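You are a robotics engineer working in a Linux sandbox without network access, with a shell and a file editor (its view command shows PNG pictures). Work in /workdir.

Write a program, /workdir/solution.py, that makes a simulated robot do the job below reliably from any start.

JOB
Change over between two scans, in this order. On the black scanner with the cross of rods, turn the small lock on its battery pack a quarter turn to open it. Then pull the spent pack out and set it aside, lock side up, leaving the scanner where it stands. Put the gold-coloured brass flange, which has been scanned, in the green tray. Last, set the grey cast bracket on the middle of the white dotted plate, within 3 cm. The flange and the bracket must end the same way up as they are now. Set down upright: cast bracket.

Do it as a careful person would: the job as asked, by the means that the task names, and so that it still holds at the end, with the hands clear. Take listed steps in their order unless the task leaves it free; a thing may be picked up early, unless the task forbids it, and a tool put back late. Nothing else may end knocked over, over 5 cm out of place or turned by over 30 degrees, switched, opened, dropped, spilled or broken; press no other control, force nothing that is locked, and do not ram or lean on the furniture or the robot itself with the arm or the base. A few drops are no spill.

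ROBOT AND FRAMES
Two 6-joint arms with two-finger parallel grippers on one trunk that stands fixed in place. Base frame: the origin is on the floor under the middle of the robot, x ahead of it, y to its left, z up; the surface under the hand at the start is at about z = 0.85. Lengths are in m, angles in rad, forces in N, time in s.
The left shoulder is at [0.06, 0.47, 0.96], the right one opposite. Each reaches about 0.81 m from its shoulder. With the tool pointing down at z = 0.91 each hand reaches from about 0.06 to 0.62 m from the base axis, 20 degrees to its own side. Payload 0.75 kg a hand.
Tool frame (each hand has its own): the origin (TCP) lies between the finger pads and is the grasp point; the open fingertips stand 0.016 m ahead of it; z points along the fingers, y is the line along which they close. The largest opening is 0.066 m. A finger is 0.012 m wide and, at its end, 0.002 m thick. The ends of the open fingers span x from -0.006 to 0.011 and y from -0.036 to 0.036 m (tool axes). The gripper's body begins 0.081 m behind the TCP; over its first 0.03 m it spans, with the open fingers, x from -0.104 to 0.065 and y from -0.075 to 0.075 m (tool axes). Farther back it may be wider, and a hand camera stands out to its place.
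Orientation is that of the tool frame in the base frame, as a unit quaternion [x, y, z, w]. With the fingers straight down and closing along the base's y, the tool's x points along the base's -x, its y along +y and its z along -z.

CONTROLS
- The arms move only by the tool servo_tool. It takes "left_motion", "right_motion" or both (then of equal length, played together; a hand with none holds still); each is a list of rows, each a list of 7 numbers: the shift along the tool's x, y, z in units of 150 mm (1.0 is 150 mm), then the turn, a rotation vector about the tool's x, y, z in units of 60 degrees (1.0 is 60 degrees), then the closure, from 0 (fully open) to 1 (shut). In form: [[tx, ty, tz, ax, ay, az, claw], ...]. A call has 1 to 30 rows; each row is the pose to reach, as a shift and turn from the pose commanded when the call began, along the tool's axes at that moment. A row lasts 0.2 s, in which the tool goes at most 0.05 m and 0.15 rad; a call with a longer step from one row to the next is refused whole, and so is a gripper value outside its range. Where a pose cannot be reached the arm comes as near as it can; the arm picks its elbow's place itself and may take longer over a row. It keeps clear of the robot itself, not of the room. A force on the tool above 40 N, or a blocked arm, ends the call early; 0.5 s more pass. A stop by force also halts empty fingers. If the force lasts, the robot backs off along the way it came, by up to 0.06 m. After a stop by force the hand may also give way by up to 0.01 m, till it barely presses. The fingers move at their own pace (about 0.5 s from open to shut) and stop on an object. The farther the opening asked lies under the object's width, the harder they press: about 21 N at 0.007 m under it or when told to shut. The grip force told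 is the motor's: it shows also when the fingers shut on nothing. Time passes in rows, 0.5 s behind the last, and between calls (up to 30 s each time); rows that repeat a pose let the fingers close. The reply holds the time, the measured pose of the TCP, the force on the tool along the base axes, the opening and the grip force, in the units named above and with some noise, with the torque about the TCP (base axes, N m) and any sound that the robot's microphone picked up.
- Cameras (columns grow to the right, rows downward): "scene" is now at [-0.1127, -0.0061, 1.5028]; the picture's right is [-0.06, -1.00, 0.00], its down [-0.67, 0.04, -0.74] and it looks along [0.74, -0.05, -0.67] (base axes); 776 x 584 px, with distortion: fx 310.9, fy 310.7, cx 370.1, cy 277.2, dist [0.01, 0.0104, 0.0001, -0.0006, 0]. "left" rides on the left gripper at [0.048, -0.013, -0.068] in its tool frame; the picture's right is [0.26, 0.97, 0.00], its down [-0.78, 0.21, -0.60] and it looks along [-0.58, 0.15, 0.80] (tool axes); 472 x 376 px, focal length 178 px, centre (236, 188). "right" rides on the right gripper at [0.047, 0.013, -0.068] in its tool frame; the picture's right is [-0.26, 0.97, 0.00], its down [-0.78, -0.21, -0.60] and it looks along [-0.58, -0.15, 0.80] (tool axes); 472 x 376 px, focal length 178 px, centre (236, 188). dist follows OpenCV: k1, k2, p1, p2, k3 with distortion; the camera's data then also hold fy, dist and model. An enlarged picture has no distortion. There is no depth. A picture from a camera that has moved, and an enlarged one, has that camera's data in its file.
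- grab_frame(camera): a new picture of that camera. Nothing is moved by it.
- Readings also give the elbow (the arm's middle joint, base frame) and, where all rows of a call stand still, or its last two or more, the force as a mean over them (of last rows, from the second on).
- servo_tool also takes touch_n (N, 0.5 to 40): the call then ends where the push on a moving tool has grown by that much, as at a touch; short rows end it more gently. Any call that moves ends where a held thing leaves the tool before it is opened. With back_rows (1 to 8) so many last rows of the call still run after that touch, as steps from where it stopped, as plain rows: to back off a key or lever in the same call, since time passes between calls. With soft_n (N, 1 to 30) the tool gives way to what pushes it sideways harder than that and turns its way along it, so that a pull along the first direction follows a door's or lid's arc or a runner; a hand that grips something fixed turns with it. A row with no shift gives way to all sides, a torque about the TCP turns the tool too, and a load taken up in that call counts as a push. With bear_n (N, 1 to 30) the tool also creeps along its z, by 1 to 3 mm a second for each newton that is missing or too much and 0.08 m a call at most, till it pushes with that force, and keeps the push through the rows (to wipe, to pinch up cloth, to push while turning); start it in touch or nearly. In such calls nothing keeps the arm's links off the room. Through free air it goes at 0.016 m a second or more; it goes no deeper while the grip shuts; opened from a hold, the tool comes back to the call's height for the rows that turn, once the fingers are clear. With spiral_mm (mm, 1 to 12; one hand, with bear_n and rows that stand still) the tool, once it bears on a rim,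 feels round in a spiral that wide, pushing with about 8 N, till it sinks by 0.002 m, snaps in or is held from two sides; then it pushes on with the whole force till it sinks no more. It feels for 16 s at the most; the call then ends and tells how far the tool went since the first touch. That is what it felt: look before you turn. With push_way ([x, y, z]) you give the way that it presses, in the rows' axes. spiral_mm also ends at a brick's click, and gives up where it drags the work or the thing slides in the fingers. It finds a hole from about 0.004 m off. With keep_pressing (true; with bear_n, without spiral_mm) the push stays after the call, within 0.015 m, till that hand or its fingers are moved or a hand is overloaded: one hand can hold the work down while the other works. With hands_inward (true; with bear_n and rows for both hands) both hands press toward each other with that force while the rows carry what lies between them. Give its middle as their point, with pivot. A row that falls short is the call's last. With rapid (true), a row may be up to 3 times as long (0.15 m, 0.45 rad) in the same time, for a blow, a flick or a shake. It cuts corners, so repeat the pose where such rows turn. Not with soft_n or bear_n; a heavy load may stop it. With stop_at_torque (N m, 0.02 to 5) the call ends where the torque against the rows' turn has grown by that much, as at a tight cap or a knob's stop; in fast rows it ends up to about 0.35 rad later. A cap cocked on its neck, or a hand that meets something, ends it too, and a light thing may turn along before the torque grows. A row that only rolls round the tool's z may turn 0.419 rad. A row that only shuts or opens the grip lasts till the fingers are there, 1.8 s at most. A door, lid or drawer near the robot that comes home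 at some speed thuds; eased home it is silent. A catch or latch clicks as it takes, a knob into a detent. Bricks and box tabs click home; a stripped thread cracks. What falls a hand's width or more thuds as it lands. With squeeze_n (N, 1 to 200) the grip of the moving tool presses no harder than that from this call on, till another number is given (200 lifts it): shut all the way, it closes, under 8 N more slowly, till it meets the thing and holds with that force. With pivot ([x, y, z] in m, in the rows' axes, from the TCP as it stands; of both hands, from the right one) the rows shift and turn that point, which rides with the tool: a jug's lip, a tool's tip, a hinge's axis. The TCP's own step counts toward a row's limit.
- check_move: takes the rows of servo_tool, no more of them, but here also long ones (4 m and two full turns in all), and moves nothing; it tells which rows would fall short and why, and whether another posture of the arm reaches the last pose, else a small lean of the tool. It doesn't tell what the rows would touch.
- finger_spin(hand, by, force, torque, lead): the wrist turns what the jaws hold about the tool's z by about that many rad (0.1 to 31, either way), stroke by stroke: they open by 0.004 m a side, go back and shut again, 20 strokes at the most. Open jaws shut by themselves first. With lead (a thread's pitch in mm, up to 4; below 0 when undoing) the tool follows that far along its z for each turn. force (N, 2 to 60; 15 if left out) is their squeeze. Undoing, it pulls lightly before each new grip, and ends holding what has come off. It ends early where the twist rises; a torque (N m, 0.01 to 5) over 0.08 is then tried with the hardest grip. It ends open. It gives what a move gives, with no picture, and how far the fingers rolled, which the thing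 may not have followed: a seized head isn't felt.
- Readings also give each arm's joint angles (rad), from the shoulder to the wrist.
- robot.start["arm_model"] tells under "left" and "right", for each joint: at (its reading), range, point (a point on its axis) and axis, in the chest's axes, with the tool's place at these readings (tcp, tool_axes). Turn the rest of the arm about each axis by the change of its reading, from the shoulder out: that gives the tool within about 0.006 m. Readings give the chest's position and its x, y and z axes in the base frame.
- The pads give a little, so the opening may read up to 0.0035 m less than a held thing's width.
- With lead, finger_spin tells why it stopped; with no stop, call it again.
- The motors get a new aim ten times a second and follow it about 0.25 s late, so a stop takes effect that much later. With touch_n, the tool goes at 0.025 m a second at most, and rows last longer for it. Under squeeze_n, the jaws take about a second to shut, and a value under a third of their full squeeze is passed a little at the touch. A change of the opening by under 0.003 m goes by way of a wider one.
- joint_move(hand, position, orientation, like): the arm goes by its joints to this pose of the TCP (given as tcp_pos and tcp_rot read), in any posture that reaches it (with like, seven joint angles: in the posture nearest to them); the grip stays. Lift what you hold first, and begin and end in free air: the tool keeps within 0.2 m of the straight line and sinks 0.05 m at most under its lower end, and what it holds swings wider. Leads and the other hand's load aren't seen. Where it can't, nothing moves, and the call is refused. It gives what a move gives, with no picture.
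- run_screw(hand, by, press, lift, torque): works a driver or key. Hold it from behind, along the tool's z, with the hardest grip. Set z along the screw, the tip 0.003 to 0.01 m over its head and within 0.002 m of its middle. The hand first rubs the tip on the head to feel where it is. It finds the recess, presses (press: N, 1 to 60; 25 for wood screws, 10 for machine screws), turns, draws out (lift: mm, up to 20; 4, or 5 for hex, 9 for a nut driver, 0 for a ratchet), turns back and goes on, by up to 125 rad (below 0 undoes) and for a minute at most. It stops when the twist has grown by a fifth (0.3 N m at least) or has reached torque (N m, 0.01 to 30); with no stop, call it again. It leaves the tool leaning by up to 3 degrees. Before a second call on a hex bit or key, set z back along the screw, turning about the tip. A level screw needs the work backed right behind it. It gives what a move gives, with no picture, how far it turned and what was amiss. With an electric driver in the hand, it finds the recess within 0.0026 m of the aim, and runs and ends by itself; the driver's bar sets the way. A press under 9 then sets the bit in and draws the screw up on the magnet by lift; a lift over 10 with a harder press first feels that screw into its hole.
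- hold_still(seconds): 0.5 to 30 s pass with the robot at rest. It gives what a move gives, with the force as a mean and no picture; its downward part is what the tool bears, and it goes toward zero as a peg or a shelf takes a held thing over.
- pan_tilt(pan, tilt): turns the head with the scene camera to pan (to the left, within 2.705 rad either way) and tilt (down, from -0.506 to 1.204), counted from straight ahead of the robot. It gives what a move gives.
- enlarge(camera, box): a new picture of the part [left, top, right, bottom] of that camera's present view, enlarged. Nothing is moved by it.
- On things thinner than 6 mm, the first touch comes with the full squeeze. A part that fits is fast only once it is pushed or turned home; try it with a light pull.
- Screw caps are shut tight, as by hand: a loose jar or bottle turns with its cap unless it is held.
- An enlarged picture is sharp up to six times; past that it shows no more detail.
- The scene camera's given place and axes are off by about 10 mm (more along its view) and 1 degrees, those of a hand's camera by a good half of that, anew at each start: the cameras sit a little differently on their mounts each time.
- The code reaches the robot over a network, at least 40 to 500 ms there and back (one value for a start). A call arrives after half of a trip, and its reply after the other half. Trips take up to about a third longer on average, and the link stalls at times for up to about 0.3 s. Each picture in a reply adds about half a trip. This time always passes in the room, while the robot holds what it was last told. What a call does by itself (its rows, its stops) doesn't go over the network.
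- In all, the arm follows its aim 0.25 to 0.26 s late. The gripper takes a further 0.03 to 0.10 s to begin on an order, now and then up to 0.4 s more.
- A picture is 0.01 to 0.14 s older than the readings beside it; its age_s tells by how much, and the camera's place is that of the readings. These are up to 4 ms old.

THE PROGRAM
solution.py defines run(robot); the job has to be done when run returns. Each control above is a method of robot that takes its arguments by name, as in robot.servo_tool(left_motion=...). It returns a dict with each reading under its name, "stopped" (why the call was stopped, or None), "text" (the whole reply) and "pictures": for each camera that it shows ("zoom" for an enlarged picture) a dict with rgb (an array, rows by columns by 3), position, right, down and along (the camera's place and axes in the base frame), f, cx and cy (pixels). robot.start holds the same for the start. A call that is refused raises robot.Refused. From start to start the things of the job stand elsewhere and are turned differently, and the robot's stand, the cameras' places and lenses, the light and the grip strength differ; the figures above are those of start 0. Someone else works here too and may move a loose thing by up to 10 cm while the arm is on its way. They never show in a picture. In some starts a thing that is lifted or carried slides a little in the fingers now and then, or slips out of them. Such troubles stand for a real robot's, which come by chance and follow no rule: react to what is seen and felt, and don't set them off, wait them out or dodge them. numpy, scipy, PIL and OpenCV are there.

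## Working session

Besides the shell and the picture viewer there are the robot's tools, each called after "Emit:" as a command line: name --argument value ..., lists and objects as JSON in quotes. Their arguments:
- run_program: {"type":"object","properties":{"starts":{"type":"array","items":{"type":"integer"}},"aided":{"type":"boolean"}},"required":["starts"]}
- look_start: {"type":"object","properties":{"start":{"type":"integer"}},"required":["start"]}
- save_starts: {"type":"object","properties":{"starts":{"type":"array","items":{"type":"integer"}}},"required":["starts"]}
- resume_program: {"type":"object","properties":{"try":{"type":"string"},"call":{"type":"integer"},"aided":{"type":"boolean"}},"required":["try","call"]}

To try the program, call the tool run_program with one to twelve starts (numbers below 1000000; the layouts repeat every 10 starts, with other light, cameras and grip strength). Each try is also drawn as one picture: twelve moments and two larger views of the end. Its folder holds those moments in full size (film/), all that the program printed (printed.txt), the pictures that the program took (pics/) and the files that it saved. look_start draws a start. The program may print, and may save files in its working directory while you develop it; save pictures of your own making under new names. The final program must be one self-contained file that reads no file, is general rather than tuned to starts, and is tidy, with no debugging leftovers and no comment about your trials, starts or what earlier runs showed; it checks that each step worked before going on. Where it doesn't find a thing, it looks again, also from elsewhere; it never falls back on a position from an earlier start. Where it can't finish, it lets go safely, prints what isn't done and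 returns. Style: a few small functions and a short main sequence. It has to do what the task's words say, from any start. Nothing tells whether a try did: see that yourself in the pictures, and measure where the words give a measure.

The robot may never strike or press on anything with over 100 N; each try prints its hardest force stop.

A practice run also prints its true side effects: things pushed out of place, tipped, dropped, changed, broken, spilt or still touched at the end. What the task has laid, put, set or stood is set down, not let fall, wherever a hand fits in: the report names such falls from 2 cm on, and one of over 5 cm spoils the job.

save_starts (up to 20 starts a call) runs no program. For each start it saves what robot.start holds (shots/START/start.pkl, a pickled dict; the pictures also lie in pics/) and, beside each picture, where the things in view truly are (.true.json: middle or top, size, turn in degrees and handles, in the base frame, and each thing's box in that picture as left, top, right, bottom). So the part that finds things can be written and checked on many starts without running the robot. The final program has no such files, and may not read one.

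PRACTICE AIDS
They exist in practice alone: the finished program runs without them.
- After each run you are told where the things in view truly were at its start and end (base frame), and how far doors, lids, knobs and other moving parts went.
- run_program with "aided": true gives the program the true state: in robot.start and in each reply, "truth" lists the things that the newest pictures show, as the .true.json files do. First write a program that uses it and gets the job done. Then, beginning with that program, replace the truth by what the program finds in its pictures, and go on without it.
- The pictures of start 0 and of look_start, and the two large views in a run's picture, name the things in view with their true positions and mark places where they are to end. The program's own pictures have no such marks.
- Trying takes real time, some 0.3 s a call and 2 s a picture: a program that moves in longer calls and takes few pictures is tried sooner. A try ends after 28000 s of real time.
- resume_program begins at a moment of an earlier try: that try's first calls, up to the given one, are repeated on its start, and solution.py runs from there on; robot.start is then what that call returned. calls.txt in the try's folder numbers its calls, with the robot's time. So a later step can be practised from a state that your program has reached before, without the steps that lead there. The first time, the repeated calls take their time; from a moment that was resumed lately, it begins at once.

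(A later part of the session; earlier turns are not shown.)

View /workdir/pics/m.png

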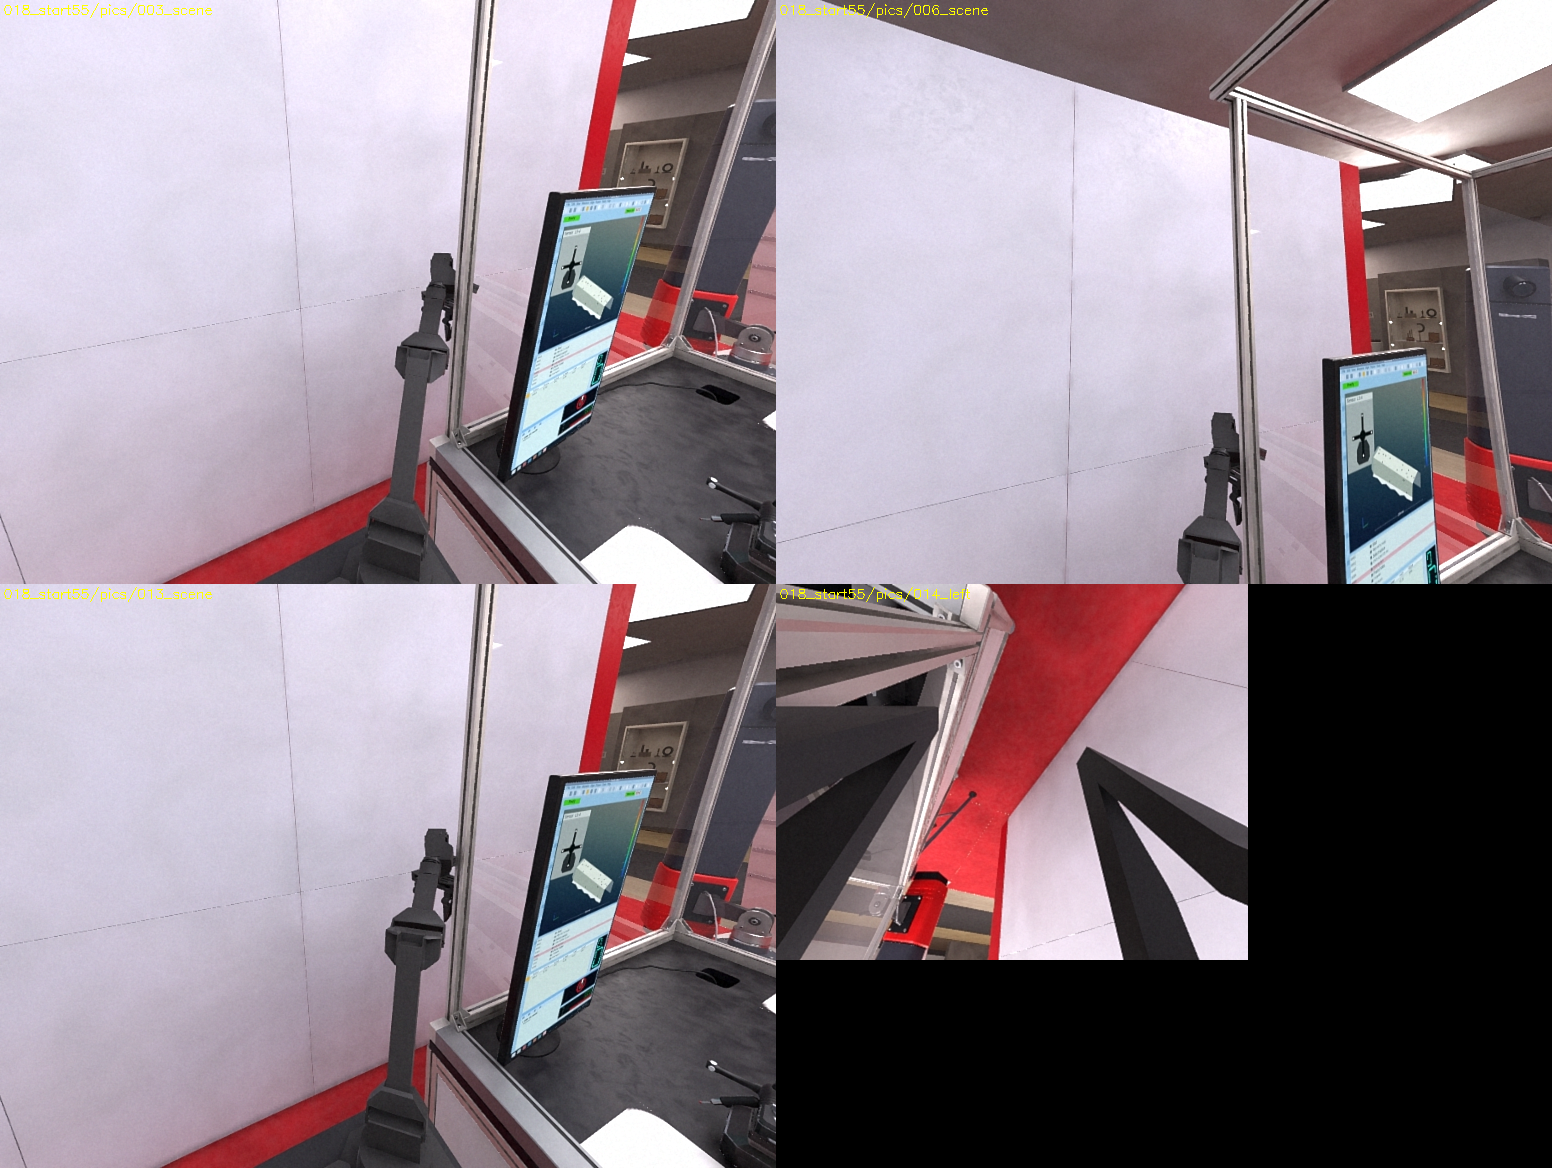

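```bash
cd /workdir; ls; ls src dev; wc -l src/*; cat src/a_head.py src/b_shape.py src/c_models.py
```

```text
dev
pics
runs
shots
solution.py
src
start0
dev:
ba1.pkl
ba1.py
ba2.py
brk.py
calib.py
dbg.py
ed.py
fing.py
fing2.py
fing3.py
flg.py
fr.py
fr2.py
geo.py
grid.py
gripfit.py
l.sh
lib0.py
mk.sh
mont.py
off.py
packeval.py
packfit.py
packhead.py
packposes.pkl
packposes2.pkl
packviews.py
rough.py
scale.py
scn.py
src_016
stack.py
t1.py
t2.py
t3.py
t4.py
t5.py
t6.py
t7.py
t8.py
test_look.py
tray.py
v1.py
v2.py
v3.py

src:
a_head.py
b_shape.py
c_models.py
d_vision.py
e_things.py
f_arm.py
g_plan.py
h_steps.py
   77 src/a_head.py
   59 src/b_shape.py
   48 src/c_models.py
  123 src/d_vision.py
  102 src/e_things.py
  193 src/f_arm.py
  134 src/g_plan.py
  253 src/h_steps.py
  989 total
"""Change-over between two scans: unlock and remove the scanner's battery pack,
put the brass flange in the green tray, set the cast bracket on the dotted plate.

Things are found by fitting edge models to pictures: roughly with the head camera,
then exactly with a hand camera that is first calibrated on its own fingers.
"""
import contextlib
import itertools
from collections import namedtuple

import cv2
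import numpy as np
from scipy import ndimage
from scipy.spatial import ConvexHull
from scipy.spatial.transform import Rotation as Rot

MM, DEG = 0.001, np.pi / 180
UP = np.array([0.0, 0.0, 1.0])
BENCH = 0.85


class Failed(Exception):
    """A step that cannot be finished."""


class Slipped(Exception):
    """The held thing has left the fingers."""


class Pose(namedtuple("Pose", "pos rot")):
    """A place and an orientation."""

    def at(self, points):
        return self.pos + self.rot.apply(points)

    def local(self, points):
        return self.rot.inv().apply(points - self.pos)

    def times(self, other):
        return Pose(self.at(other.pos), self.rot * other.rot)

    def inverse(self):
        return Pose(self.local(np.zeros(3)), self.rot.inv())

    def shifted(self, by):
        return Pose(self.pos + by, self.rot)

    @property
    def yaw(self):
        return bearing(self.rot.apply([1, 0, 0]))

    @property
    def axis(self):
        return self.rot.apply(UP)


def turn(angle):
    return Rot.from_rotvec(angle * UP)


def wrap(angle):
    return (angle + np.pi) % (2 * np.pi) - np.pi


def length(vector):
    return np.linalg.norm(vector, axis=-1)


def bearing(vector):
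    return np.arctan2(vector[1], vector[0])


def lattice(centre, half, step):
    """Points that fill a box."""
    axes = [np.linspace(-h, h, int(2 * h / step + 1.5)) for h in half]
    return centre + np.stack(np.meshgrid(*axes), -1).reshape(-1, 3)


# ---------------------------------------------------------------- edge models (in mm)

class Shape:
    """Points along the edges of convex solids and of flat marks (bright on their left)."""

    def __init__(self, solids=(), marks=(), spacing=3.0):
        edges, self.hulls = [], []
        for corners in solids:
            hull = ConvexHull(corners)
            self.hulls.append(hull.equations * [1, 1, 1, MM])
            for face, others in enumerate(hull.neighbors):
                for k, other in enumerate(others):
                    n1, n2 = hull.equations[[face, other], :3]
                    if other > face and n1 @ n2 < 0.9999:
                        edges.append((*hull.points[np.delete(hull.simplices[face], k)], n1, n2, False))
        for line, normal in marks:
            line = np.array(line, float)
            edges += [(a, b, normal, normal, True) for a, b in zip(line, line[1:])]
        samples = []
        for a, b, *rest in edges:
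            count = max(1, int(length(b - a) / spacing + 0.37))
            samples += [((a + (b - a) * (k + 0.5) / count) * MM, (b - a) / length(b - a), *rest) for k in range(count)]
        self.points, self.ways, self.n1, self.n2, self.marked = map(np.array, zip(*samples))

    def seen_from(self, eye):
        """Indices of the points that show as an edge from this place (own frame)."""
        sight = eye - self.points
        sight /= length(sight)[:, None]
        f1, f2 = (self.n1 * sight).sum(1), (self.n2 * sight).sum(1)
        crease = (self.n1 * self.n2).sum(1) < 0.8
        seen = np.where(self.marked, f1 > 0.25, (f1 * f2 < 0) | (crease & (f1 > 0)))
        start = self.points + 2 * MM * sight
        for planes in self.hulls:
            rate = sight @ planes[:, :3].T + 1e-12
            reach = -(start @ planes[:, :3].T + planes[:, 3] + 0.2 * MM) / rate
            seen &= np.where(rate < 0, reach, 0).max(1).clip(0) > np.where(rate > 0, reach, 9).min(1)
        return np.flatnonzero(seen)


def box(xs, ys, zs):
    return np.array(list(itertools.product(xs, ys, zs)), float)


def ring(centre, radius, normal=UP, count=12):
    """A closed polygon, anticlockwise about the normal."""
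    u = np.cross(normal, [0.6, 0.48, 0.64])
    angles = np.linspace(0, 2 * np.pi, count + 1)[:, None]
    return centre + radius * (np.cos(angles) * u + np.sin(angles) * np.cross(normal, u)) / length(u)


def disc(start, end, radius, count=24):
    axis = np.subtract(end, start) / length(np.subtract(end, start))
    return np.vstack([ring(centre, radius, axis, count)[1:] for centre in (start, end)])


def hole(centre, radius, count=8):
    return ring(centre, radius, UP, count)[::-1], UP


def fingers(gap):
    """The fingers' outline as the hand camera sees it (tool frame)."""
    lines = ([(7.3, 0, 16), (-2.4, 0, 16), (-15.5, 3.6, -20)], [(13.3, 15.4, -14), (7.3, 2.3, 16)], [(-0.4, 2.3, -6), (-9.1, 4.8, -30)])
    return Shape(marks=[([(x, side * (gap / 2 / MM + y), z) for x, y, z in line][::-side], np.array([0.6, 0, -0.8]))
                        for side in (1, -1) for line in lines], spacing=1.5)


def octagon(half_x, half_y, z):
    """A closed section of the pack, anticlockwise."""
    right = np.array([(half_x - 4, -half_y), (half_x, 4 - half_y), (half_x, half_y - 4), (half_x - 4, half_y)])
    return np.c_[np.vstack([right, -right, right[0]]) + [0, 11], np.full(9, z)]


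def stripe(start, end, across):
    """The two long edges of a light stripe on an upright face."""
    normal = np.cross(end - start, across)
    return [([start, end], normal / length(normal)), ([end + across, start + across], normal / length(normal))]


# Scanner and pack: origin on the pack's top under the lock, y toward the letter A and away from the rods.
LETTER = [([(x, 12.05 + y, 0) for x, y in line], UP) for line in (
    [(6.07, 0), (1.54, 12.45), (-1.54, 12.45), (-6.07, 0), (-3.48, 0), (-2.38, 3.18), (2.38, 3.18), (3.48, 0), (6.07, 0)],
    [(1.78, 5.14), (-1.78, 5.14), (0, 10.53), (1.78, 5.14)])]
DOTS = [(ring((0, -103, -44.4) + 79 * rod + 8.4 * face, 5.1, face, 8), face) for rod in np.array([(1, 0, 0), (-1, 0, 0), UP])
        for face in np.array([(0, 1, 0), (0, -1, 0), np.cross(rod, (0, 1, 0)), np.cross((0, 1, 0), rod)], float)]
RIM = octagon(18.2, 25.3, -8.8)
BAND = [edge for a, b in zip(RIM, RIM[1:]) for edge in stripe(a, b, 2.5 * UP)]
RIBS = [edge for side in (1, -1) for y in range(1, 22, 5)
        for edge in stripe(*(np.array([18 * side, y - 1.1 * side, z]) for z in (-12, -22)), [0, 2.2 * side, 0])]
CAP = [np.vstack([octagon(15.1, 22.1, 0), octagon(18.1, 25.2, -6.3)])]
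PACK_MARKS = LETTER * 3 + BAND + RIBS + [(ring(1.9 * UP, 8.2, UP, 16), UP)]
PACK_EDGES = Shape(CAP, PACK_MARKS, spacing=2.5)
SCANNER_EDGES = Shape(marks=LETTER + DOTS, spacing=2)
SCANNER_DETAIL = Shape(CAP, PACK_MARKS + DOTS, spacing=2.5)
WING_EDGES = Shape([box((-9.8, 9.8), (-1.8, 1.8), (1.8, 12))], spacing=1)

# The other things: origin under their middle.
FLANGE_EDGES = Shape([disc((0, 0, 0), (0, 0, 9.5), 40, 32), disc((0, 0, 9.5), (0, 0, 40), 20)],
               [hole((0, 0, 40), 13, 16)] + [hole(turn(k * 60 * DEG).apply([30, 0, 9.5]), 3.5) for k in range(6)])
PLATE_EDGES = Shape([box((-64.8, 64.8), (-49.5, 49.5), (2, 16))],
              [hole((-51.2 + 13 * i, -27.2 + 13.4 * j, 16), 2.7, 4) for i in range(9) for j in range(6)], spacing=4)
BRACKET_EDGES = Shape([box((-44.3, 44.3), (-29.4, 29.4), (0.5, 9.6)), box((35.5, 44.3), (-29.4, 29.4), (0.5, 63.3)),
                 [(x, y, z) for y in (-4.1, 4.1) for x, z in ((-35.8, 9.6), (35.5, 9.6), (35.5, 58.1))],
                 disc((-30.8, -18.5, 9.6), (-30.8, -18.5, 16.8), 8.4), disc((35.5, 18.6, 42.5), (26, 18.6, 42.5), 8.3)])

TRAY_EDGES = Shape([box((-110, 110), (-80, 80), (1, 42.5))],
             [([(x * 106.7, y * 76.7, 42.5) for x, y in ((1, 1), (1, -1), (-1, -1), (-1, 1), (1, 1))], UP)], spacing=8)
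```

```bash
cd /workdir; cat src/d_vision.py src/e_things.py
```

```text
# ---------------------------------------------------------------- pictures

class View:
    """A picture without distortion, with its camera's place."""

    def __init__(self, picture, mount=None):
        self.rgb, self.f = picture["rgb"], picture["f"]
        self.centre = np.array([picture["cx"], picture["cy"]]) - 0.5
        self.size = np.array(self.rgb.shape[1::-1])
        axes = np.array([picture["right"], picture["down"], picture["along"]])
        self.camera = Pose(np.array(picture["position"]), Rot.from_matrix(axes.T))
        if mount:
            self.camera = self.camera.times(mount)
        self.grey = np.sqrt(self.rgb.mean(2, dtype=np.float32) / 255)
        self.slope = [ndimage.gaussian_filter(self.grey, 1.0, order=order) for order in ((0, 1), (1, 0))]

    def project(self, points):
        local = (points - self.camera.pos) @ self.camera.rot.as_matrix()
        return local[..., :2] / local[..., 2:].clip(1e-3) * self.f + self.centre

    def on_level(self, pixels, z):
        """Where the lines of sight through these pixels meet a level plane."""
        flat = (np.reshape(pixels, (-1, 2)) - self.centre) / self.f
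        rays = self.camera.rot.apply(np.c_[flat, np.ones(len(flat))])
        return self.camera.pos + rays * (z - self.camera.pos[2]) / np.minimum(rays[:, 2:], -1e-6)

    def inside(self, pixels):
        return ((pixels > 2) & (pixels < self.size - 3)).all(-1)

    def outline(self, shape, pose):
        """The shape's visible edge points, their pixels and the unit vectors across the edges."""
        index = shape.seen_from(pose.local(self.camera.pos))
        pixels = self.project(pose.at(shape.points[index]))
        way = self.project(pose.at(shape.points[index] + 1e-4 * shape.ways[index])) - pixels
        return index, pixels, way[:, ::-1] * [1, -1] / (length(way)[:, None] + 1e-9)

    def edge_maps(self, slack):
        """For 16 directions, signed and unsigned: how well an edge shows within slack pixels."""
        gx, gy = self.slope
        size = np.hypot(gx, gy) + 1e-6
        kernel = np.ones((2 * slack + 1,) * 2, np.uint8)
        maps = [cv2.dilate(size / (size + 0.008) * ((gx * np.cos(a) + gy * np.sin(a)) / size).clip(0) ** 8, kernel)
                for a in np.arange(16, dtype=np.float32) * np.pi / 8]
        return np.array(maps + [np.maximum(maps[k], maps[k - 8]) for k in range(16)])

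    def nearest_edges(self, pixels, across, marked, reach):
        """How far across each model edge the picture's edge lies, and how clear it is (0 to 1)."""
        steps = np.arange(-reach - 1, reach + 1.01, 0.5)
        where = (pixels[:, None] + steps[:, None] * across[:, None]).T[::-1]
        gx, gy = (ndimage.map_coordinates(g, where, order=1).T for g in self.slope)
        rise = gx * across[:, :1] + gy * across[:, 1:]
        rise = np.where(marked[:, None], rise, abs(rise))
        rise *= rise ** 2 / (gx ** 2 + gy ** 2 + 1e-12)
        left, mid, right = rise[:, :-4], rise[:, 2:-2], rise[:, 4:]
        clear = np.where((mid >= rise[:, 1:-3]) & (mid >= rise[:, 3:-1]), mid.clip(0), 0)
        clear /= clear + np.where(marked, 0.02, 0.008)[:, None]
        best = np.arange(len(pixels)), (clear * np.exp(-0.5 * (steps[2:-2] / reach) ** 2)).argmax(1)
        between = (right - left) / (2 * (2 * mid - left - right).clip(1e-6))
        return steps[2:-2][best[1]] + between[best].clip(-0.5, 0.5), clear[best]


def search(shape, view, spots, rots, slack, anchor=(0, 0, 0), keep=4):
    """The likeliest poses that put the shape's anchor point on one of the spots."""
    maps, found = view.edge_maps(slack), []
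    tiles = np.unique(np.floor(spots[:, :2] / (0.2 * length(spots[0] - view.camera.pos))), axis=0, return_inverse=True)[1].ravel()
    for tile, rot in itertools.product(set(tiles), rots):
        places = spots[tiles == tile] - rot.apply(anchor)
        index, _, across = view.outline(shape, Pose(places.mean(0), rot))
        layer = np.round(np.arctan2(across[:, 1], across[:, 0]) * 8 / np.pi).astype(int) % 16 + 16 * ~shape.marked[index]
        for every, kept in ((len(index) // 40 + 1, 30), (1, 1)):
            pixels = view.project(places[:, None] + rot.apply(shape.points)[index[::every]])
            u, v = np.round(pixels).clip(0, view.size - 1).astype(int).transpose(2, 0, 1)
            scores = (maps[layer[::every], v, u] * view.inside(pixels)).sum(1) / max(len(index), 1)
            places = places[np.argsort(-scores)[:kept]]
        found.append((scores.max(), Pose(places[0], rot)))
    best = []
    for _, pose in sorted(found, key=lambda item: -item[0]):
        if all(length(pose.pos - p.pos) > 0.008 or (pose.rot * p.rot.inv()).magnitude() > 0.3 for p in best):
            best.append(pose)
        if len(best) == keep:
            break
    return best


def refine(shape, views, guess, doubt, reaches=(5, 4, 3, 2, 2, 2)):
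    """Fits the pose to the edges; doubt is the guess's spread (x, y, z, then turns). Gives (match, pose)."""
    def moved(x):
        return Pose(guess.pos + x[:3] * doubt[:3], Rot.from_rotvec(x[3:] * doubt[3:]) * guess.rot)

    doubt, x, match = np.array(doubt), np.zeros(6), 0.0
    for reach in reaches:
        poses, rows = [moved(x + step) for step in np.vstack([np.zeros(6), 0.01 * np.eye(6)])], []
        for view in views:
            index, pixels, across = view.outline(shape, poses[0])
            use = view.inside(pixels)
            if use.any():
                index, pixels, across = index[use], pixels[use], across[use]
                rates = [((view.project(p.at(shape.points[index])) - pixels) * across).sum(1) / 0.01 for p in poses[1:]]
                rows.append(np.column_stack([*rates, *view.nearest_edges(pixels, across, shape.marked[index], reach)]))
        if sum(map(len, rows)) < 8:
            return 0.0, guess
        rates, off, clear = np.split(np.vstack(rows), [6, 7], axis=1)
        step = np.zeros((6, 1))
        for scale in (reach, reach / 2, reach / 3):
            weighted = rates * clear ** 2 / (1 + ((off - rates @ step) / scale) ** 2)
            step = np.linalg.solve(weighted.T @ rates + 2 * np.eye(6), weighted.T @ off - 2 * x[:, None])
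        x += step.ravel()
        match = np.mean(clear * np.exp(-0.5 * ((off - rates @ step) / 1.2) ** 2))
    return match, moved(x)



def best_fit(shape, views, guesses, doubt):
    return max((refine(shape, views, guess, doubt) for guess in guesses), key=lambda fit: fit[0], default=(0.0, None))


def enlarged(robot, camera, whole, point, focal, mount):
    """A closer picture round the point, with about this focal length."""
    half = whole.size / np.clip(focal / whole.f, 1.05, 6) / 2
    middle = np.clip(whole.project(point), half, whole.size - half)
    reply = robot.enlarge(camera=camera, box=[int(v) for v in (*(middle - half), *(middle + half))])
    return View(reply["pictures"]["zoom"], mount)


# ---------------------------------------------------------------- the things

def tinted(low, high):
    def mask(view):
        hued = cv2.inRange(cv2.cvtColor(view.rgb, cv2.COLOR_RGB2HSV), (low, 80, 25), (high, 255, 255))
        return ndimage.maximum_filter(ndimage.minimum_filter(hued, 3), int(0.08 * view.f)) > 0
    return mask


def white_on_dark(view):
    size = int(0.014 * view.f)
    ground = cv2.morphologyEx(view.grey, cv2.MORPH_OPEN, np.ones((size, size)))
    return (view.grey - ground > 0.15) & (cv2.blur(view.grey, (3 * size,) * 2) < 0.72)


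def near_edges(view):
    return cv2.blur(np.hypot(*view.slope), (int(0.04 * view.f),) * 2) > 0.005


class Thing:
    """level: its origin's height over the bench; hint: marks the pixels that may show its anchor point;
    yaws: the turns to try; boxes: the room it takes; holds: (cost, point, heading of the hand, width) for gripping it;
    detail: its edges from close by."""

    def __init__(self, name, edges, level, anchor, hint, yaws, boxes, holds=(), detail=None):
        self.name, self.edges, self.hint, self.detail = name, edges, hint, detail or edges
        self.level, self.anchor, self.boxes = level * MM, np.array(anchor) * MM, np.array(boxes) * MM
        self.yaws = [turn(yaw * DEG) for yaw in yaws]
        self.holds = [(cost, np.array(point) * MM, heading * DEG, width * MM) for cost, point, heading, width in holds]


SCANNER = Thing("scanner", SCANNER_EDGES, 137, (0, 17, 0), white_on_dark, range(0, 360, 5),
                [[(-87, 87), (-120, 40), (-137, -25)], [(-10, 10), (-113, -93), (-25, 43)]], detail=SCANNER_DETAIL)
PACK = Thing("battery pack", PACK_EDGES, 30, (0, 17, 0), white_on_dark, range(0, 360, 10), [[(-19, 19), (-15, 36), (-30, 12)]],
             [(1, (0, 11, -14), 0, 50), (1, (0, 11, -14), 180, 50), (0, (0, 11, -14), -90, 36)]
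             + [(cost, (0, y, -14), 90, 36) for cost, y in ((0, 11), (0.5, 18), (2, 24))])
FLANGE = Thing("flange", FLANGE_EDGES, 0, (0, 0, 20), tinted(12, 32), range(0, 60, 15), [[(-40, 40), (-40, 40), (0, 40)]],
               [(0, (0, 0, 25), heading, 40) for heading in range(0, 360, 20)])
BRACKET = Thing("bracket", BRACKET_EDGES, 0, (10, 0, 20), near_edges, range(0, 360, 10), [[(-45, 45), (-30, 30), (0, 64)]],
                [(0, (13, 0, 27), 0, 8)])
PLATE = Thing("plate", PLATE_EDGES, 0, (0, 0, 16), near_edges, range(0, 180, 6), [[(-65, 65), (-50, 50), (0, 16)]])
TRAY = Thing("tray", TRAY_EDGES, 0, (0, 0, 30), tinted(42, 85), range(0, 180, 4),
             [[(-110, 110), (-80, 80), (0, 4)]] + [[xs, (-80, 80), (0, 43)] for xs in ((-110, -106), (106, 110))]
             + [[(-110, 110), ys, (0, 43)] for ys in ((-80, -76), (76, 80))])


class Head:
    """The scene camera."""

    DOUBT = [10 * MM, 10 * MM, 8 * MM, DEG, DEG, 4 * DEG]

    def __init__(self, robot):
        self.robot, self.mount, self.pan, self.whole = robot, Pose(np.zeros(3), Rot.identity()), None, None

    def face(self, pan):
        if pan != self.pan:
            self.robot.pan_tilt(pan=pan, tilt=0.7)
            self.robot.hold_still(seconds=0.5)
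            self.pan, self.whole = pan, View(self.robot.grab_frame(camera="scene")["pictures"]["scene"])

    def view(self, point, focal):
        return enlarged(self.robot, "scene", self.whole, point, focal, self.mount)

    def check(self, thing, guess):
        """(match, pose) from a close picture of the place where the thing seems to be."""
        view = self.view(guess.at(thing.anchor), 1100 if thing is TRAY else 1700)
        match, pose = refine(thing.edges, [view], guess, self.DOUBT, (7, 5, 4, 3, 2, 2))
        log("  head", thing.name, match, pose.pos / MM, pose.yaw / DEG)
        dump("head_" + thing.name, [view], [(thing.edges, pose)])
        return match, Pose(pose.pos, turn(pose.yaw))

    def candidates(self, thing, centre, half):
        """(match, pose) for what may be the thing, level with the centre and within half of it."""
        centre = centre + UP * thing.anchor[2]
        view, spots = self.view(centre, 850), lattice(centre, (half, half, 0), 3.5 * MM)
        spots = spots[view.inside(view.project(spots))]
        u, v = view.project(spots).round().astype(int).T
        spots = spots[ndimage.binary_dilation(thing.hint(view))[v, u]]
        guesses = search(thing.edges, view, spots, thing.yaws, 3, thing.anchor, keep=6) if len(spots) else []
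        return [refine(thing.edges, [view], guess, self.DOUBT) for guess in guesses]

    def find(self, thing, centres, half, last=None):
        """The thing's pose, or None if it doesn't show. Less of it need show where it was last."""
        match, pose = self.check(thing, last) if last else (0.0, None)
        if match > 0.55:
            return pose
        fits = [(match + 0.1 * bool(last and length((pose.pos - last.pos)[:2]) < 0.015), pose)]
        rough = [fit for centre in centres for fit in self.candidates(thing, centre, half)]
        for match, pose in sorted(rough, key=lambda fit: -fit[0])[:3]:
            if match > 0.33 and max(fit[0] for fit in fits) < 0.6:
                fits.append(self.check(thing, pose))
        match, pose = max(fits, key=lambda fit: fit[0])
        return pose if match > 0.46 else None

    def agree(self, seen, exact):
        """Corrects the camera's aim by a point that a hand has measured."""
        camera = self.whole.camera.times(self.mount)
        seen, exact = (camera.local(point) / length(camera.local(point)) for point in (seen, exact))
        self.mount = Pose(self.mount.pos, self.mount.rot * Rot.from_rotvec(np.cross(seen, exact)))
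        log("  head mount", self.mount.rot.as_rotvec() / DEG)
```

```bash
cd /workdir; cat src/f_arm.py src/g_plan.py
```

```text
# ---------------------------------------------------------------- arms

UPPER, FORE, HAND = 0.306, 0.300, 0.200             # link lengths
REACH, OPEN = 0.592, 0.066                          # shoulder to wrist, finger gap
HIGH = BENCH + 0.24                                 # the hands travel above everything on the bench
FRICTION = np.array([1.5, 13, 4, 1, 3, 1]) * 1e-3   # how far each joint trails its command
STRETCHED = 0.95                                    # the elbow's bend below which friction reads as a great force
QUARTER = Rot.from_euler("y", 90 * DEG)


def pointing(heading, tilt):
    """Fingers tilted from straight down toward the heading, with the hand camera on the low side."""
    return Rot.from_euler("ZY", [heading, np.pi - tilt])


class Arm:
    """One arm; its commands allow for the sag and the friction of its joints."""

    def __init__(self, robot, side):
        self.robot, self.side = robot, side
        self.shoulder = np.array([0.06, 0.47 if side == "left" else -0.47, 0.96])
        self.read(robot.start)
        self.command, self.claw, self.held = self.pose, 0.0, 0.0
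        self.lead, self.heading = np.zeros(6), np.zeros(6)
        self.mount, self.lean = None, turn(0)

    def read(self, reply):
        self.pose = Pose(np.array(reply[self.side + "_tcp_pos"]), Rot.from_quat(reply[self.side + "_tcp_rot"]))
        self.gap = reply[self.side + "_finger_gap"]
        self.last = reply  # debug

    def wrist(self, pose):
        return pose.pos - HAND * pose.axis - self.shoulder

    def joints(self, pose):
        wrist = self.wrist(pose)
        bend = np.arccos(min((wrist @ wrist - UPPER ** 2 - FORE ** 2) / (2 * UPPER * FORE), 0.9999))
        dip = -np.arctan2(wrist[2], length(wrist[:2])) - np.arctan2(FORE * np.sin(bend), UPPER + FORE * np.cos(bend))
        hand = Rot.from_euler("ZY", [bearing(wrist), dip + bend]).inv() * pose.rot * QUARTER.inv()
        return np.r_[bearing(wrist), dip, bend, hand.as_euler("XYX")]

    def tool(self, q):
        upper, fore = Rot.from_euler("ZY", q[:2]), Rot.from_euler("ZY", [q[0], q[1] + q[2]])
        rot = fore * Rot.from_euler("XYX", q[3:]) * QUARTER
        return Pose(self.shoulder + upper.apply([UPPER, 0, 0]) + fore.apply([FORE, 0, 0]) + rot.apply([0, 0, HAND]), rot)

    def within_reach(self, pose):
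        """The pose, drawn back toward the shoulder if it is too far."""
        wrist = self.wrist(pose)
        return pose.shifted(wrist * [1, 1, 0] * min(0, np.sqrt(REACH ** 2 - wrist[2] ** 2) / length(wrist[:2]) - 1))

    def play(self, poses):
        """Commands the poses one after the other. Gives why it stopped early, or None."""
        for first in range(0, len(poses), 30):
            part = poses[first:first + 30]
            rows = [[*(self.command.local(p.pos) / 0.15), *((self.command.rot.inv() * p.rot).as_rotvec() / (60 * DEG)), self.claw] for p in part]
            reply = self.robot.servo_tool(**{self.side + "_motion": np.array(rows).tolist()})
            self.read(reply)
            self.command = self.pose if reply["stopped"] else part[-1]
            if reply["stopped"]: log("STOP", reply["stopped"][:90], reply[self.side + "_wrist_force"], self.gap / MM, self.pose.pos / MM, self.joints(self.pose)[2])
            if self.gap < 0.7 * self.held:
                self.held = 0.0
                raise Slipped
            if reply["stopped"]:
                return reply["stopped"]

    def drive(self, changes, pace):
        """Turns the joints by one change after the other; a pace of 1 is about 0.2 m/s."""
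        aim, heading, poses = self.joints(self.command), self.heading, []
        steps = [(self.joints(self.pose) + self.lead - aim, 1.0)]
        for change in changes:
            moving, before = abs(change) > 0.002, heading
            heading = np.where(moving, np.sign(change), heading * (change != 0))
            if aim[2] + sum(step[2] for step, _ in steps) < STRETCHED + 0.1 and moving[1] != moving[2]:
                heading[1:3] = np.where(moving[1:3], 1, 0.4) * heading[1:3][moving[1:3]]
            steps += [((heading - before) * FRICTION, 1.0), (change, pace)]
        for step, speed in steps:
            probe = [self.tool(aim + step * k / 4) for k in range(5)]
            size = max(max(length(a.pos - b.pos) / 0.04, (a.rot * b.rot.inv()).magnitude() / 0.13) for a, b in zip(probe, probe[1:]))
            count = int(np.ceil(4 * size / speed - 0.01))
            poses += [self.tool(aim + step * (k + 1) / count) for k in range(count)]
            aim = aim + step
        stop = self.play(poses + [self.tool(aim)])
        if not stop:
            self.lead, self.heading = wrap(aim - self.joints(self.pose)), heading
        return stop

    def stairs(self, start, end):
        """Joint angles on the way to the end. Near full stretch the shoulder and the elbow take turns where they
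        turn against each other, the one that lifts first: together their friction would pass for a push."""
        way, points = [], np.linspace(start, end, 2 + int(abs(end - start)[1] / 0.035))
        if np.prod((end - start)[1:3]) < 0 and abs(end - start)[1:3].min() > 0.002:
                if min(a[2], b[2]) < STRETCHED:
                    corner, rot = self.tool(np.r_[(a[0] + b[0]) / 2, np.minimum(a, b)[1:]]), self.tool((a + b) / 2).rot
                    way += [a, self.joints(Pose(corner.at(-HAND * UP) + rot.apply(HAND * UP), rot)), b]
        return [q for q, before in zip(way + [end], [start] + way) if (q != before).any()]

    def move(self, *targets, pace=1.0):
        """Goes through the targets. Friction can pass for a push, so one stop isn't the end."""
        path = np.array([self.joints(target) for target in targets])
        for _ in range(3):
            way = [self.joints(self.pose)]
            for end in path:
                way += self.stairs(way[-1], end)
            stop = self.drive(np.diff(way, axis=0), pace)
            if not stop:
                return
            path, pace = path[length(path - self.joints(self.pose)).argmin():], pace / 2
        raise Failed(f"the {self.side} arm is held up")

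    def settle(self, target, within=2 * MM, pace=0.5, tries=5):
        """Goes to the target; what is left is made up without the shoulder, which sticks the most."""
        self.move(target, pace=pace)
        free = np.eye(6)[[0, 2, 4]]
        for _ in range(tries):
            q, miss = self.joints(self.pose), target.pos - self.pose.pos
            if length(miss) < within:
                break
            rates = np.column_stack([(self.tool(q + 1e-3 * joint).pos - self.tool(q).pos) / 1e-3 for joint in free])
            self.drive([np.linalg.solve(rates, miss) @ free if length(miss) < 8 * MM else self.joints(target) - q], pace)
        log("  settle", (self.pose.pos - target.pos) / MM, (self.pose.rot * target.rot.inv()).as_rotvec() / DEG)

    def travel(self, target):
        """Goes up, across and down to the target, unless that is close by."""
        close = length(target.pos - self.pose.pos) < 0.06 and (target.rot * self.pose.rot.inv()).magnitude() < 20 * DEG
        self.move(*(self.within_reach(p.shifted(UP * max(0, HIGH - p.pos[2]))) for p in (self.pose, target) if not close), target)

    def backed(self, pose, by):
        """A pose this much higher on the fingers' way in, which ends steeply."""
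        return self.within_reach(pose.shifted(by * UP - by ** 2 / 0.08 * pose.axis * [1, 1, 0]))

    def stand(self, heading, out, tilt=0.0):
        return Pose(self.shoulder + turn(heading).apply([out, 0, 0.17]), pointing(heading, tilt))

    def park(self):
        """Draws the hand in, and only then swings it: the left one may begin behind the monitor."""
        home = self.stand(-55 * DEG if self.side == "left" else 0.0, 0.15)
        if length(home.pos - self.pose.pos) > 0.03:
            self.travel(self.stand(self.joints(self.pose)[0], 0.15))
            self.move(home)

    def open(self, gap=OPEN):
        self.claw, self.held = 1 - gap / OPEN, 0.0
        self.play([self.command] * 3)

    def shut(self):
        self.claw = 1.0
        for _ in range(2):
            if not self.play([self.command] * 3):
                break
        return self.gap

    def picture(self):
        return View(self.robot.grab_frame(camera=self.side)["pictures"][self.side], self.mount)

    def closer(self, whole, point, focal):
        return enlarged(self.robot, self.side, whole, point, focal, self.mount)

    def calibrate(self):
        """Finds how the hand camera sits on its mount, from where it shows the fingers."""
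        shape, heading = fingers(self.gap), self.joints(self.pose)[0]
        for tilt in (60, 20, 85):
            self.move(self.stand(heading, 0.3, tilt * DEG))
            whole = self.picture()
            guesses = search(shape, whole, lattice(self.pose.pos, [0.015] * 3, 1.5 * MM), [self.pose.rot], 3)
            views = [whole, self.closer(whole, self.pose.pos, 320)]
            match, seen = best_fit(shape, views, guesses, [6 * MM] * 3 + [0.6 * DEG] * 3)
            log("fingers", self.side, match)
            if match > 0.42:
                self.mount = whole.camera.inverse().times(self.pose).times(seen.inverse()).times(whole.camera)
                log("mount", self.side, self.mount.pos / MM, self.mount.rot.as_rotvec() / DEG)
                return
        raise Failed(f"the {self.side} hand camera doesn't show the fingers")

    def locate(self, thing, guess, half):
        """The thing's exact pose as this hand sees it within half of the guess, or None.
        A slight lean is the hand's own, which is not quite as it is read; a greater one is the thing's."""
        whole, hand = self.picture(), self.pose.pos
        guess = Pose(hand + self.lean.inv().apply(guess.pos - hand), self.lean.inv() * guess.rot)
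        close = self.closer(whole, guess.at(thing.anchor), (420 if thing in (SCANNER, PACK) else 260) if half < 0.03 else 300)
        spots = lattice(guess.pos, (half, half, min(half, 0.02)), 2.5 * MM)
        spots = spots[close.inside(close.project(spots + guess.rot.apply(thing.anchor)))]
        guesses = search(thing.detail, whole, spots, [turn(k * 4 * DEG) * guess.rot for k in range(-2, 3)], 2, keep=6) if len(spots) else []
        match, pose = best_fit(thing.detail, [whole, close], guesses, [8 * MM] * 3 + [3 * DEG] * 3)
        if pose: log("  hand", thing.name, match, pose.pos / MM, pose.yaw / DEG, "lean", np.cross(pose.axis, UP) / DEG, "off", (pose.pos - guess.pos) / MM)
        dump("hand_" + thing.name, [whole, close], [(thing.detail, pose)])
        if match > 0.45:
            if length(np.cross(self.lean.apply(pose.axis), UP)) < 8 * DEG:
                self.lean = Rot.from_rotvec(np.cross(pose.axis, UP))
            return Pose(hand + self.lean.apply(pose.pos - hand), self.lean * pose.rot)


# ---------------------------------------------------------------- planning

PAD = np.array([2, 0, 9]) * MM      # the part of the fingers that grips
HAND_POINTS = MM * np.vstack([lattice(centre, half, 14) for centre, half in (
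    ((-1, 0, -22), (14, 45, 6)), ((-2, 0, -55), (22, 60, 14)), ((1, 0, -92), (32, 75, 16)),     # fingers and their rail
    ((53, 0, -77), (8, 22, 8)), ((-83, 0, -108), (24, 22, 20)))])                               # cameras


def clearance(points, room):
    """How near the points come to the room's boxes; below zero inside one."""
    least = np.inf
    for pose, boxes in room:
        local = pose.local(points)[:, None]
        outside = np.maximum(boxes[..., 0] - local, local - boxes[..., 1])
        least = min(least, (length(outside.clip(0)) + outside.max(-1).clip(max=0)).min())
    return least


def strain(arm, pose):
    """Grows as the arm nears its limits."""
    far = length(arm.wrist(pose))
    if far > REACH + 1e-6:
        return np.inf
    q = arm.joints(pose)
    return (max(0, far - 0.55) / 0.025) ** 2 + 0.5 * q[3] ** 2 + 0.05 * q[5] ** 2 if (abs(q[3:]) < (2, 2.1, 2.9)).all() else np.inf


def crowding(arm, pose, room):
    """Grows as the hand nears anything at this pose or just before it."""
    points = np.vstack([arm.backed(pose, by).at(HAND_POINTS) for by in (0, 0.03)])
    return (max(0, 0.025 - clearance(points, room)) / 0.008) ** 2


def cheapest(options, *extras):
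    """Of (cost, option) pairs, the one that is cheapest with its extra costs, which are slow to work out."""
    best = np.inf, None
    for cost, option in sorted(options, key=lambda pair: pair[0]):
        for extra in extras:
            cost += extra(option) if cost < best[0] else 0
        best = (cost, option) if cost < best[0] else best
    return best


def pinch(scanner, axis, side, angle):
    """The hand along the axis with its fingertips on the lock's wing, which stands at this angle."""
    across = side * np.cross(axis, turn(scanner.yaw + angle).apply([1, 0, 0]))
    across /= length(across)
    rot = Rot.from_matrix(np.column_stack([np.cross(across, axis), across, axis]))
    height = 3 * MM + abs(rot.apply(np.diag([4, 3, 0]) * MM)[:2, 2]).sum()
    return Pose(scanner.pos + UP * height + axis * [2 * MM, 2 * MM, 0] - rot.apply([2.5 * MM, 0, 16 * MM]), rot)


def plan_pinch(arm, scanner, room):
    """The (axis, side) for turning the lock by a roll of the hand; the wrist rather keeps right, away from the monitor."""
    def poses(option):
        return [pinch(scanner, *option, angle * DEG) for angle in (0, 45, 95)]

    options = []
    for aside, tilt, side in itertools.product(range(-20, 40, 10), range(0, 54, 2), (1, -1)):
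        option = pointing(bearing(scanner.pos - arm.shoulder) + aside * DEG, tilt * DEG).apply(UP), side
        wraps = np.ptp([arm.joints(pose)[5] for pose in poses(option)]) > np.pi
        options.append((np.inf if wraps else (tilt / 20) ** 2 + max(0, 1 - aside / 10) + max(strain(arm, pose) for pose in poses(option)), option))
    cost, option = cheapest(options, lambda option: max(crowding(arm, pose, room) for pose in poses(option)))
    log("plan pinch", cost, option and (np.arccos(-option[0][2]) / DEG, bearing(option[0]) / DEG, option[1]), option and [clearance(p.at(HAND_POINTS), room) / MM for p in poses(option)])
    if option is None:
        raise Failed("the lock is out of reach")
    return option


def grips(thing):
    """(cost, hand in the thing's frame, width) for all ways to grip it; the bracket is gripped clear of its wall."""
    for (cost, point, heading, width), tilt in itertools.product(thing.holds, range(18 if thing is BRACKET else 0, 54, 3)):
        for roll in (0, np.pi) if thing is BRACKET else (0,):
            rot = pointing(heading, tilt * DEG) * turn(roll)
            yield cost + (tilt / 25) ** 2 + roll / 4, Pose(point - rot.apply(PAD), rot), width


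def plan_put(arm, grip, goals, room, *extras):
    """(cost, hand) for setting a thing, gripped like this, upright on the best of the (cost, origin, headroom) goals."""
    heading, options = bearing(grip.rot.apply([-0.01, 0, 1])), []
    for (cost, origin, headroom), aside in itertools.product(goals, (-40, -20, 0, 20, 40)):
        if length(origin - arm.shoulder) < REACH + 0.8 * HAND:
            put = Pose(origin, turn(bearing(origin - arm.shoulder) + aside * DEG - heading)).times(grip)
            options.append((cost + strain(arm, put.shifted(UP * headroom)), put))
    return cheapest(options, lambda put: crowding(arm, put, room), *extras)


def plan_grip(arms, thing, pose, goals, room):
    """The (arm, hand in the thing's frame, width) that suits both taking the thing and setting it down."""
    def putting(option):
        arm, grip, _ = option
        alike = arm, *grip.local(np.outer([0, 1], UP)).round(3).ravel()
        if alike not in costs:
            costs[alike] = plan_put(arm, grip, goals, room)[0]
        return costs[alike]

    costs = {}
    options = [(cost + strain(arm, pose.times(grip).shifted(UP * 0.01)), (arm, grip, width)) for arm in arms for cost, grip, width in grips(thing)]
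    cost, option = cheapest(options, lambda option: crowding(option[0], pose.times(option[1]), room), putting)
    log("plan grip", thing.name, cost, option and (option[0].side, np.arccos(-option[1].axis[2]) / DEG, bearing(pose.times(option[1]).axis) / DEG, option[2] / MM, clearance(pose.times(option[1]).at(HAND_POINTS), room) / MM, length(option[0].wrist(pose.times(option[1]))) / MM))
    if option is None:
        raise Failed(f"the {thing.name} is out of reach")
    return option


def route(arm, put, load, room):
    """The lowest way from here to above put on which the hand and its load (points, tool frame) stay clear, or None."""
    start = arm.pose
    about = (arm.joints(put) - arm.joints(start)) @ [1, 0, 0, 0, 0, -1]
    twist = about + wrap((put.rot * start.rot.inv()).as_rotvec()[2] - about)
    tip = (turn(-twist) * put.rot * start.rot.inv()).as_rotvec()
    parts = np.linspace(0, 1, 2 + int(max(length(put.pos - start.pos) / 0.03, abs(twist) / 0.25)))
    for top in max(start.pos[2], put.pos[2] + 0.02) + np.arange(0, 0.1, 0.01):
        way = [arm.within_reach(Pose(np.r_[(start.pos + part * (put.pos - start.pos))[:2], top],
                                     turn(part * twist) * Rot.from_rotvec(part * tip) * start.rot)) for part in parts]
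        if all(clearance(pose.at(load), room) > 0.014 and clearance(pose.at(HAND_POINTS), room) > 0.003 for pose in way):
            smooth = abs(np.diff([arm.joints(pose) for pose in way], axis=0)).max() < 1
            return way if smooth and length((way[-1].pos - put.pos)[:2]) < 0.008 else None


def plan_carry(arm, thing, grip, goals, room):
    """Where the hand is to set down the thing that it holds, and its way there: the lower, the better."""
    def climb(put):
        way = route(arm, put, load, room)
        return 30 * (way[0].pos[2] - arm.pose.pos[2]) if way else np.inf

    load = grip.local(lattice(thing.boxes[0].mean(1), np.ptp(thing.boxes[0], axis=1) / 2, 0.014))
    cost, put = plan_put(arm, grip, goals, room, climb)
    if put is None:
        raise Failed(f"there is no clear way for the {thing.name}")
    log("carry", thing.name, cost, put.times(grip.inverse()).pos / MM, "rise", (route(arm, put, load, room)[0].pos[2] - put.pos[2]) / MM, "clear", clearance(put.at(HAND_POINTS), room) / MM)
    return put, route(arm, put, load, room)
```

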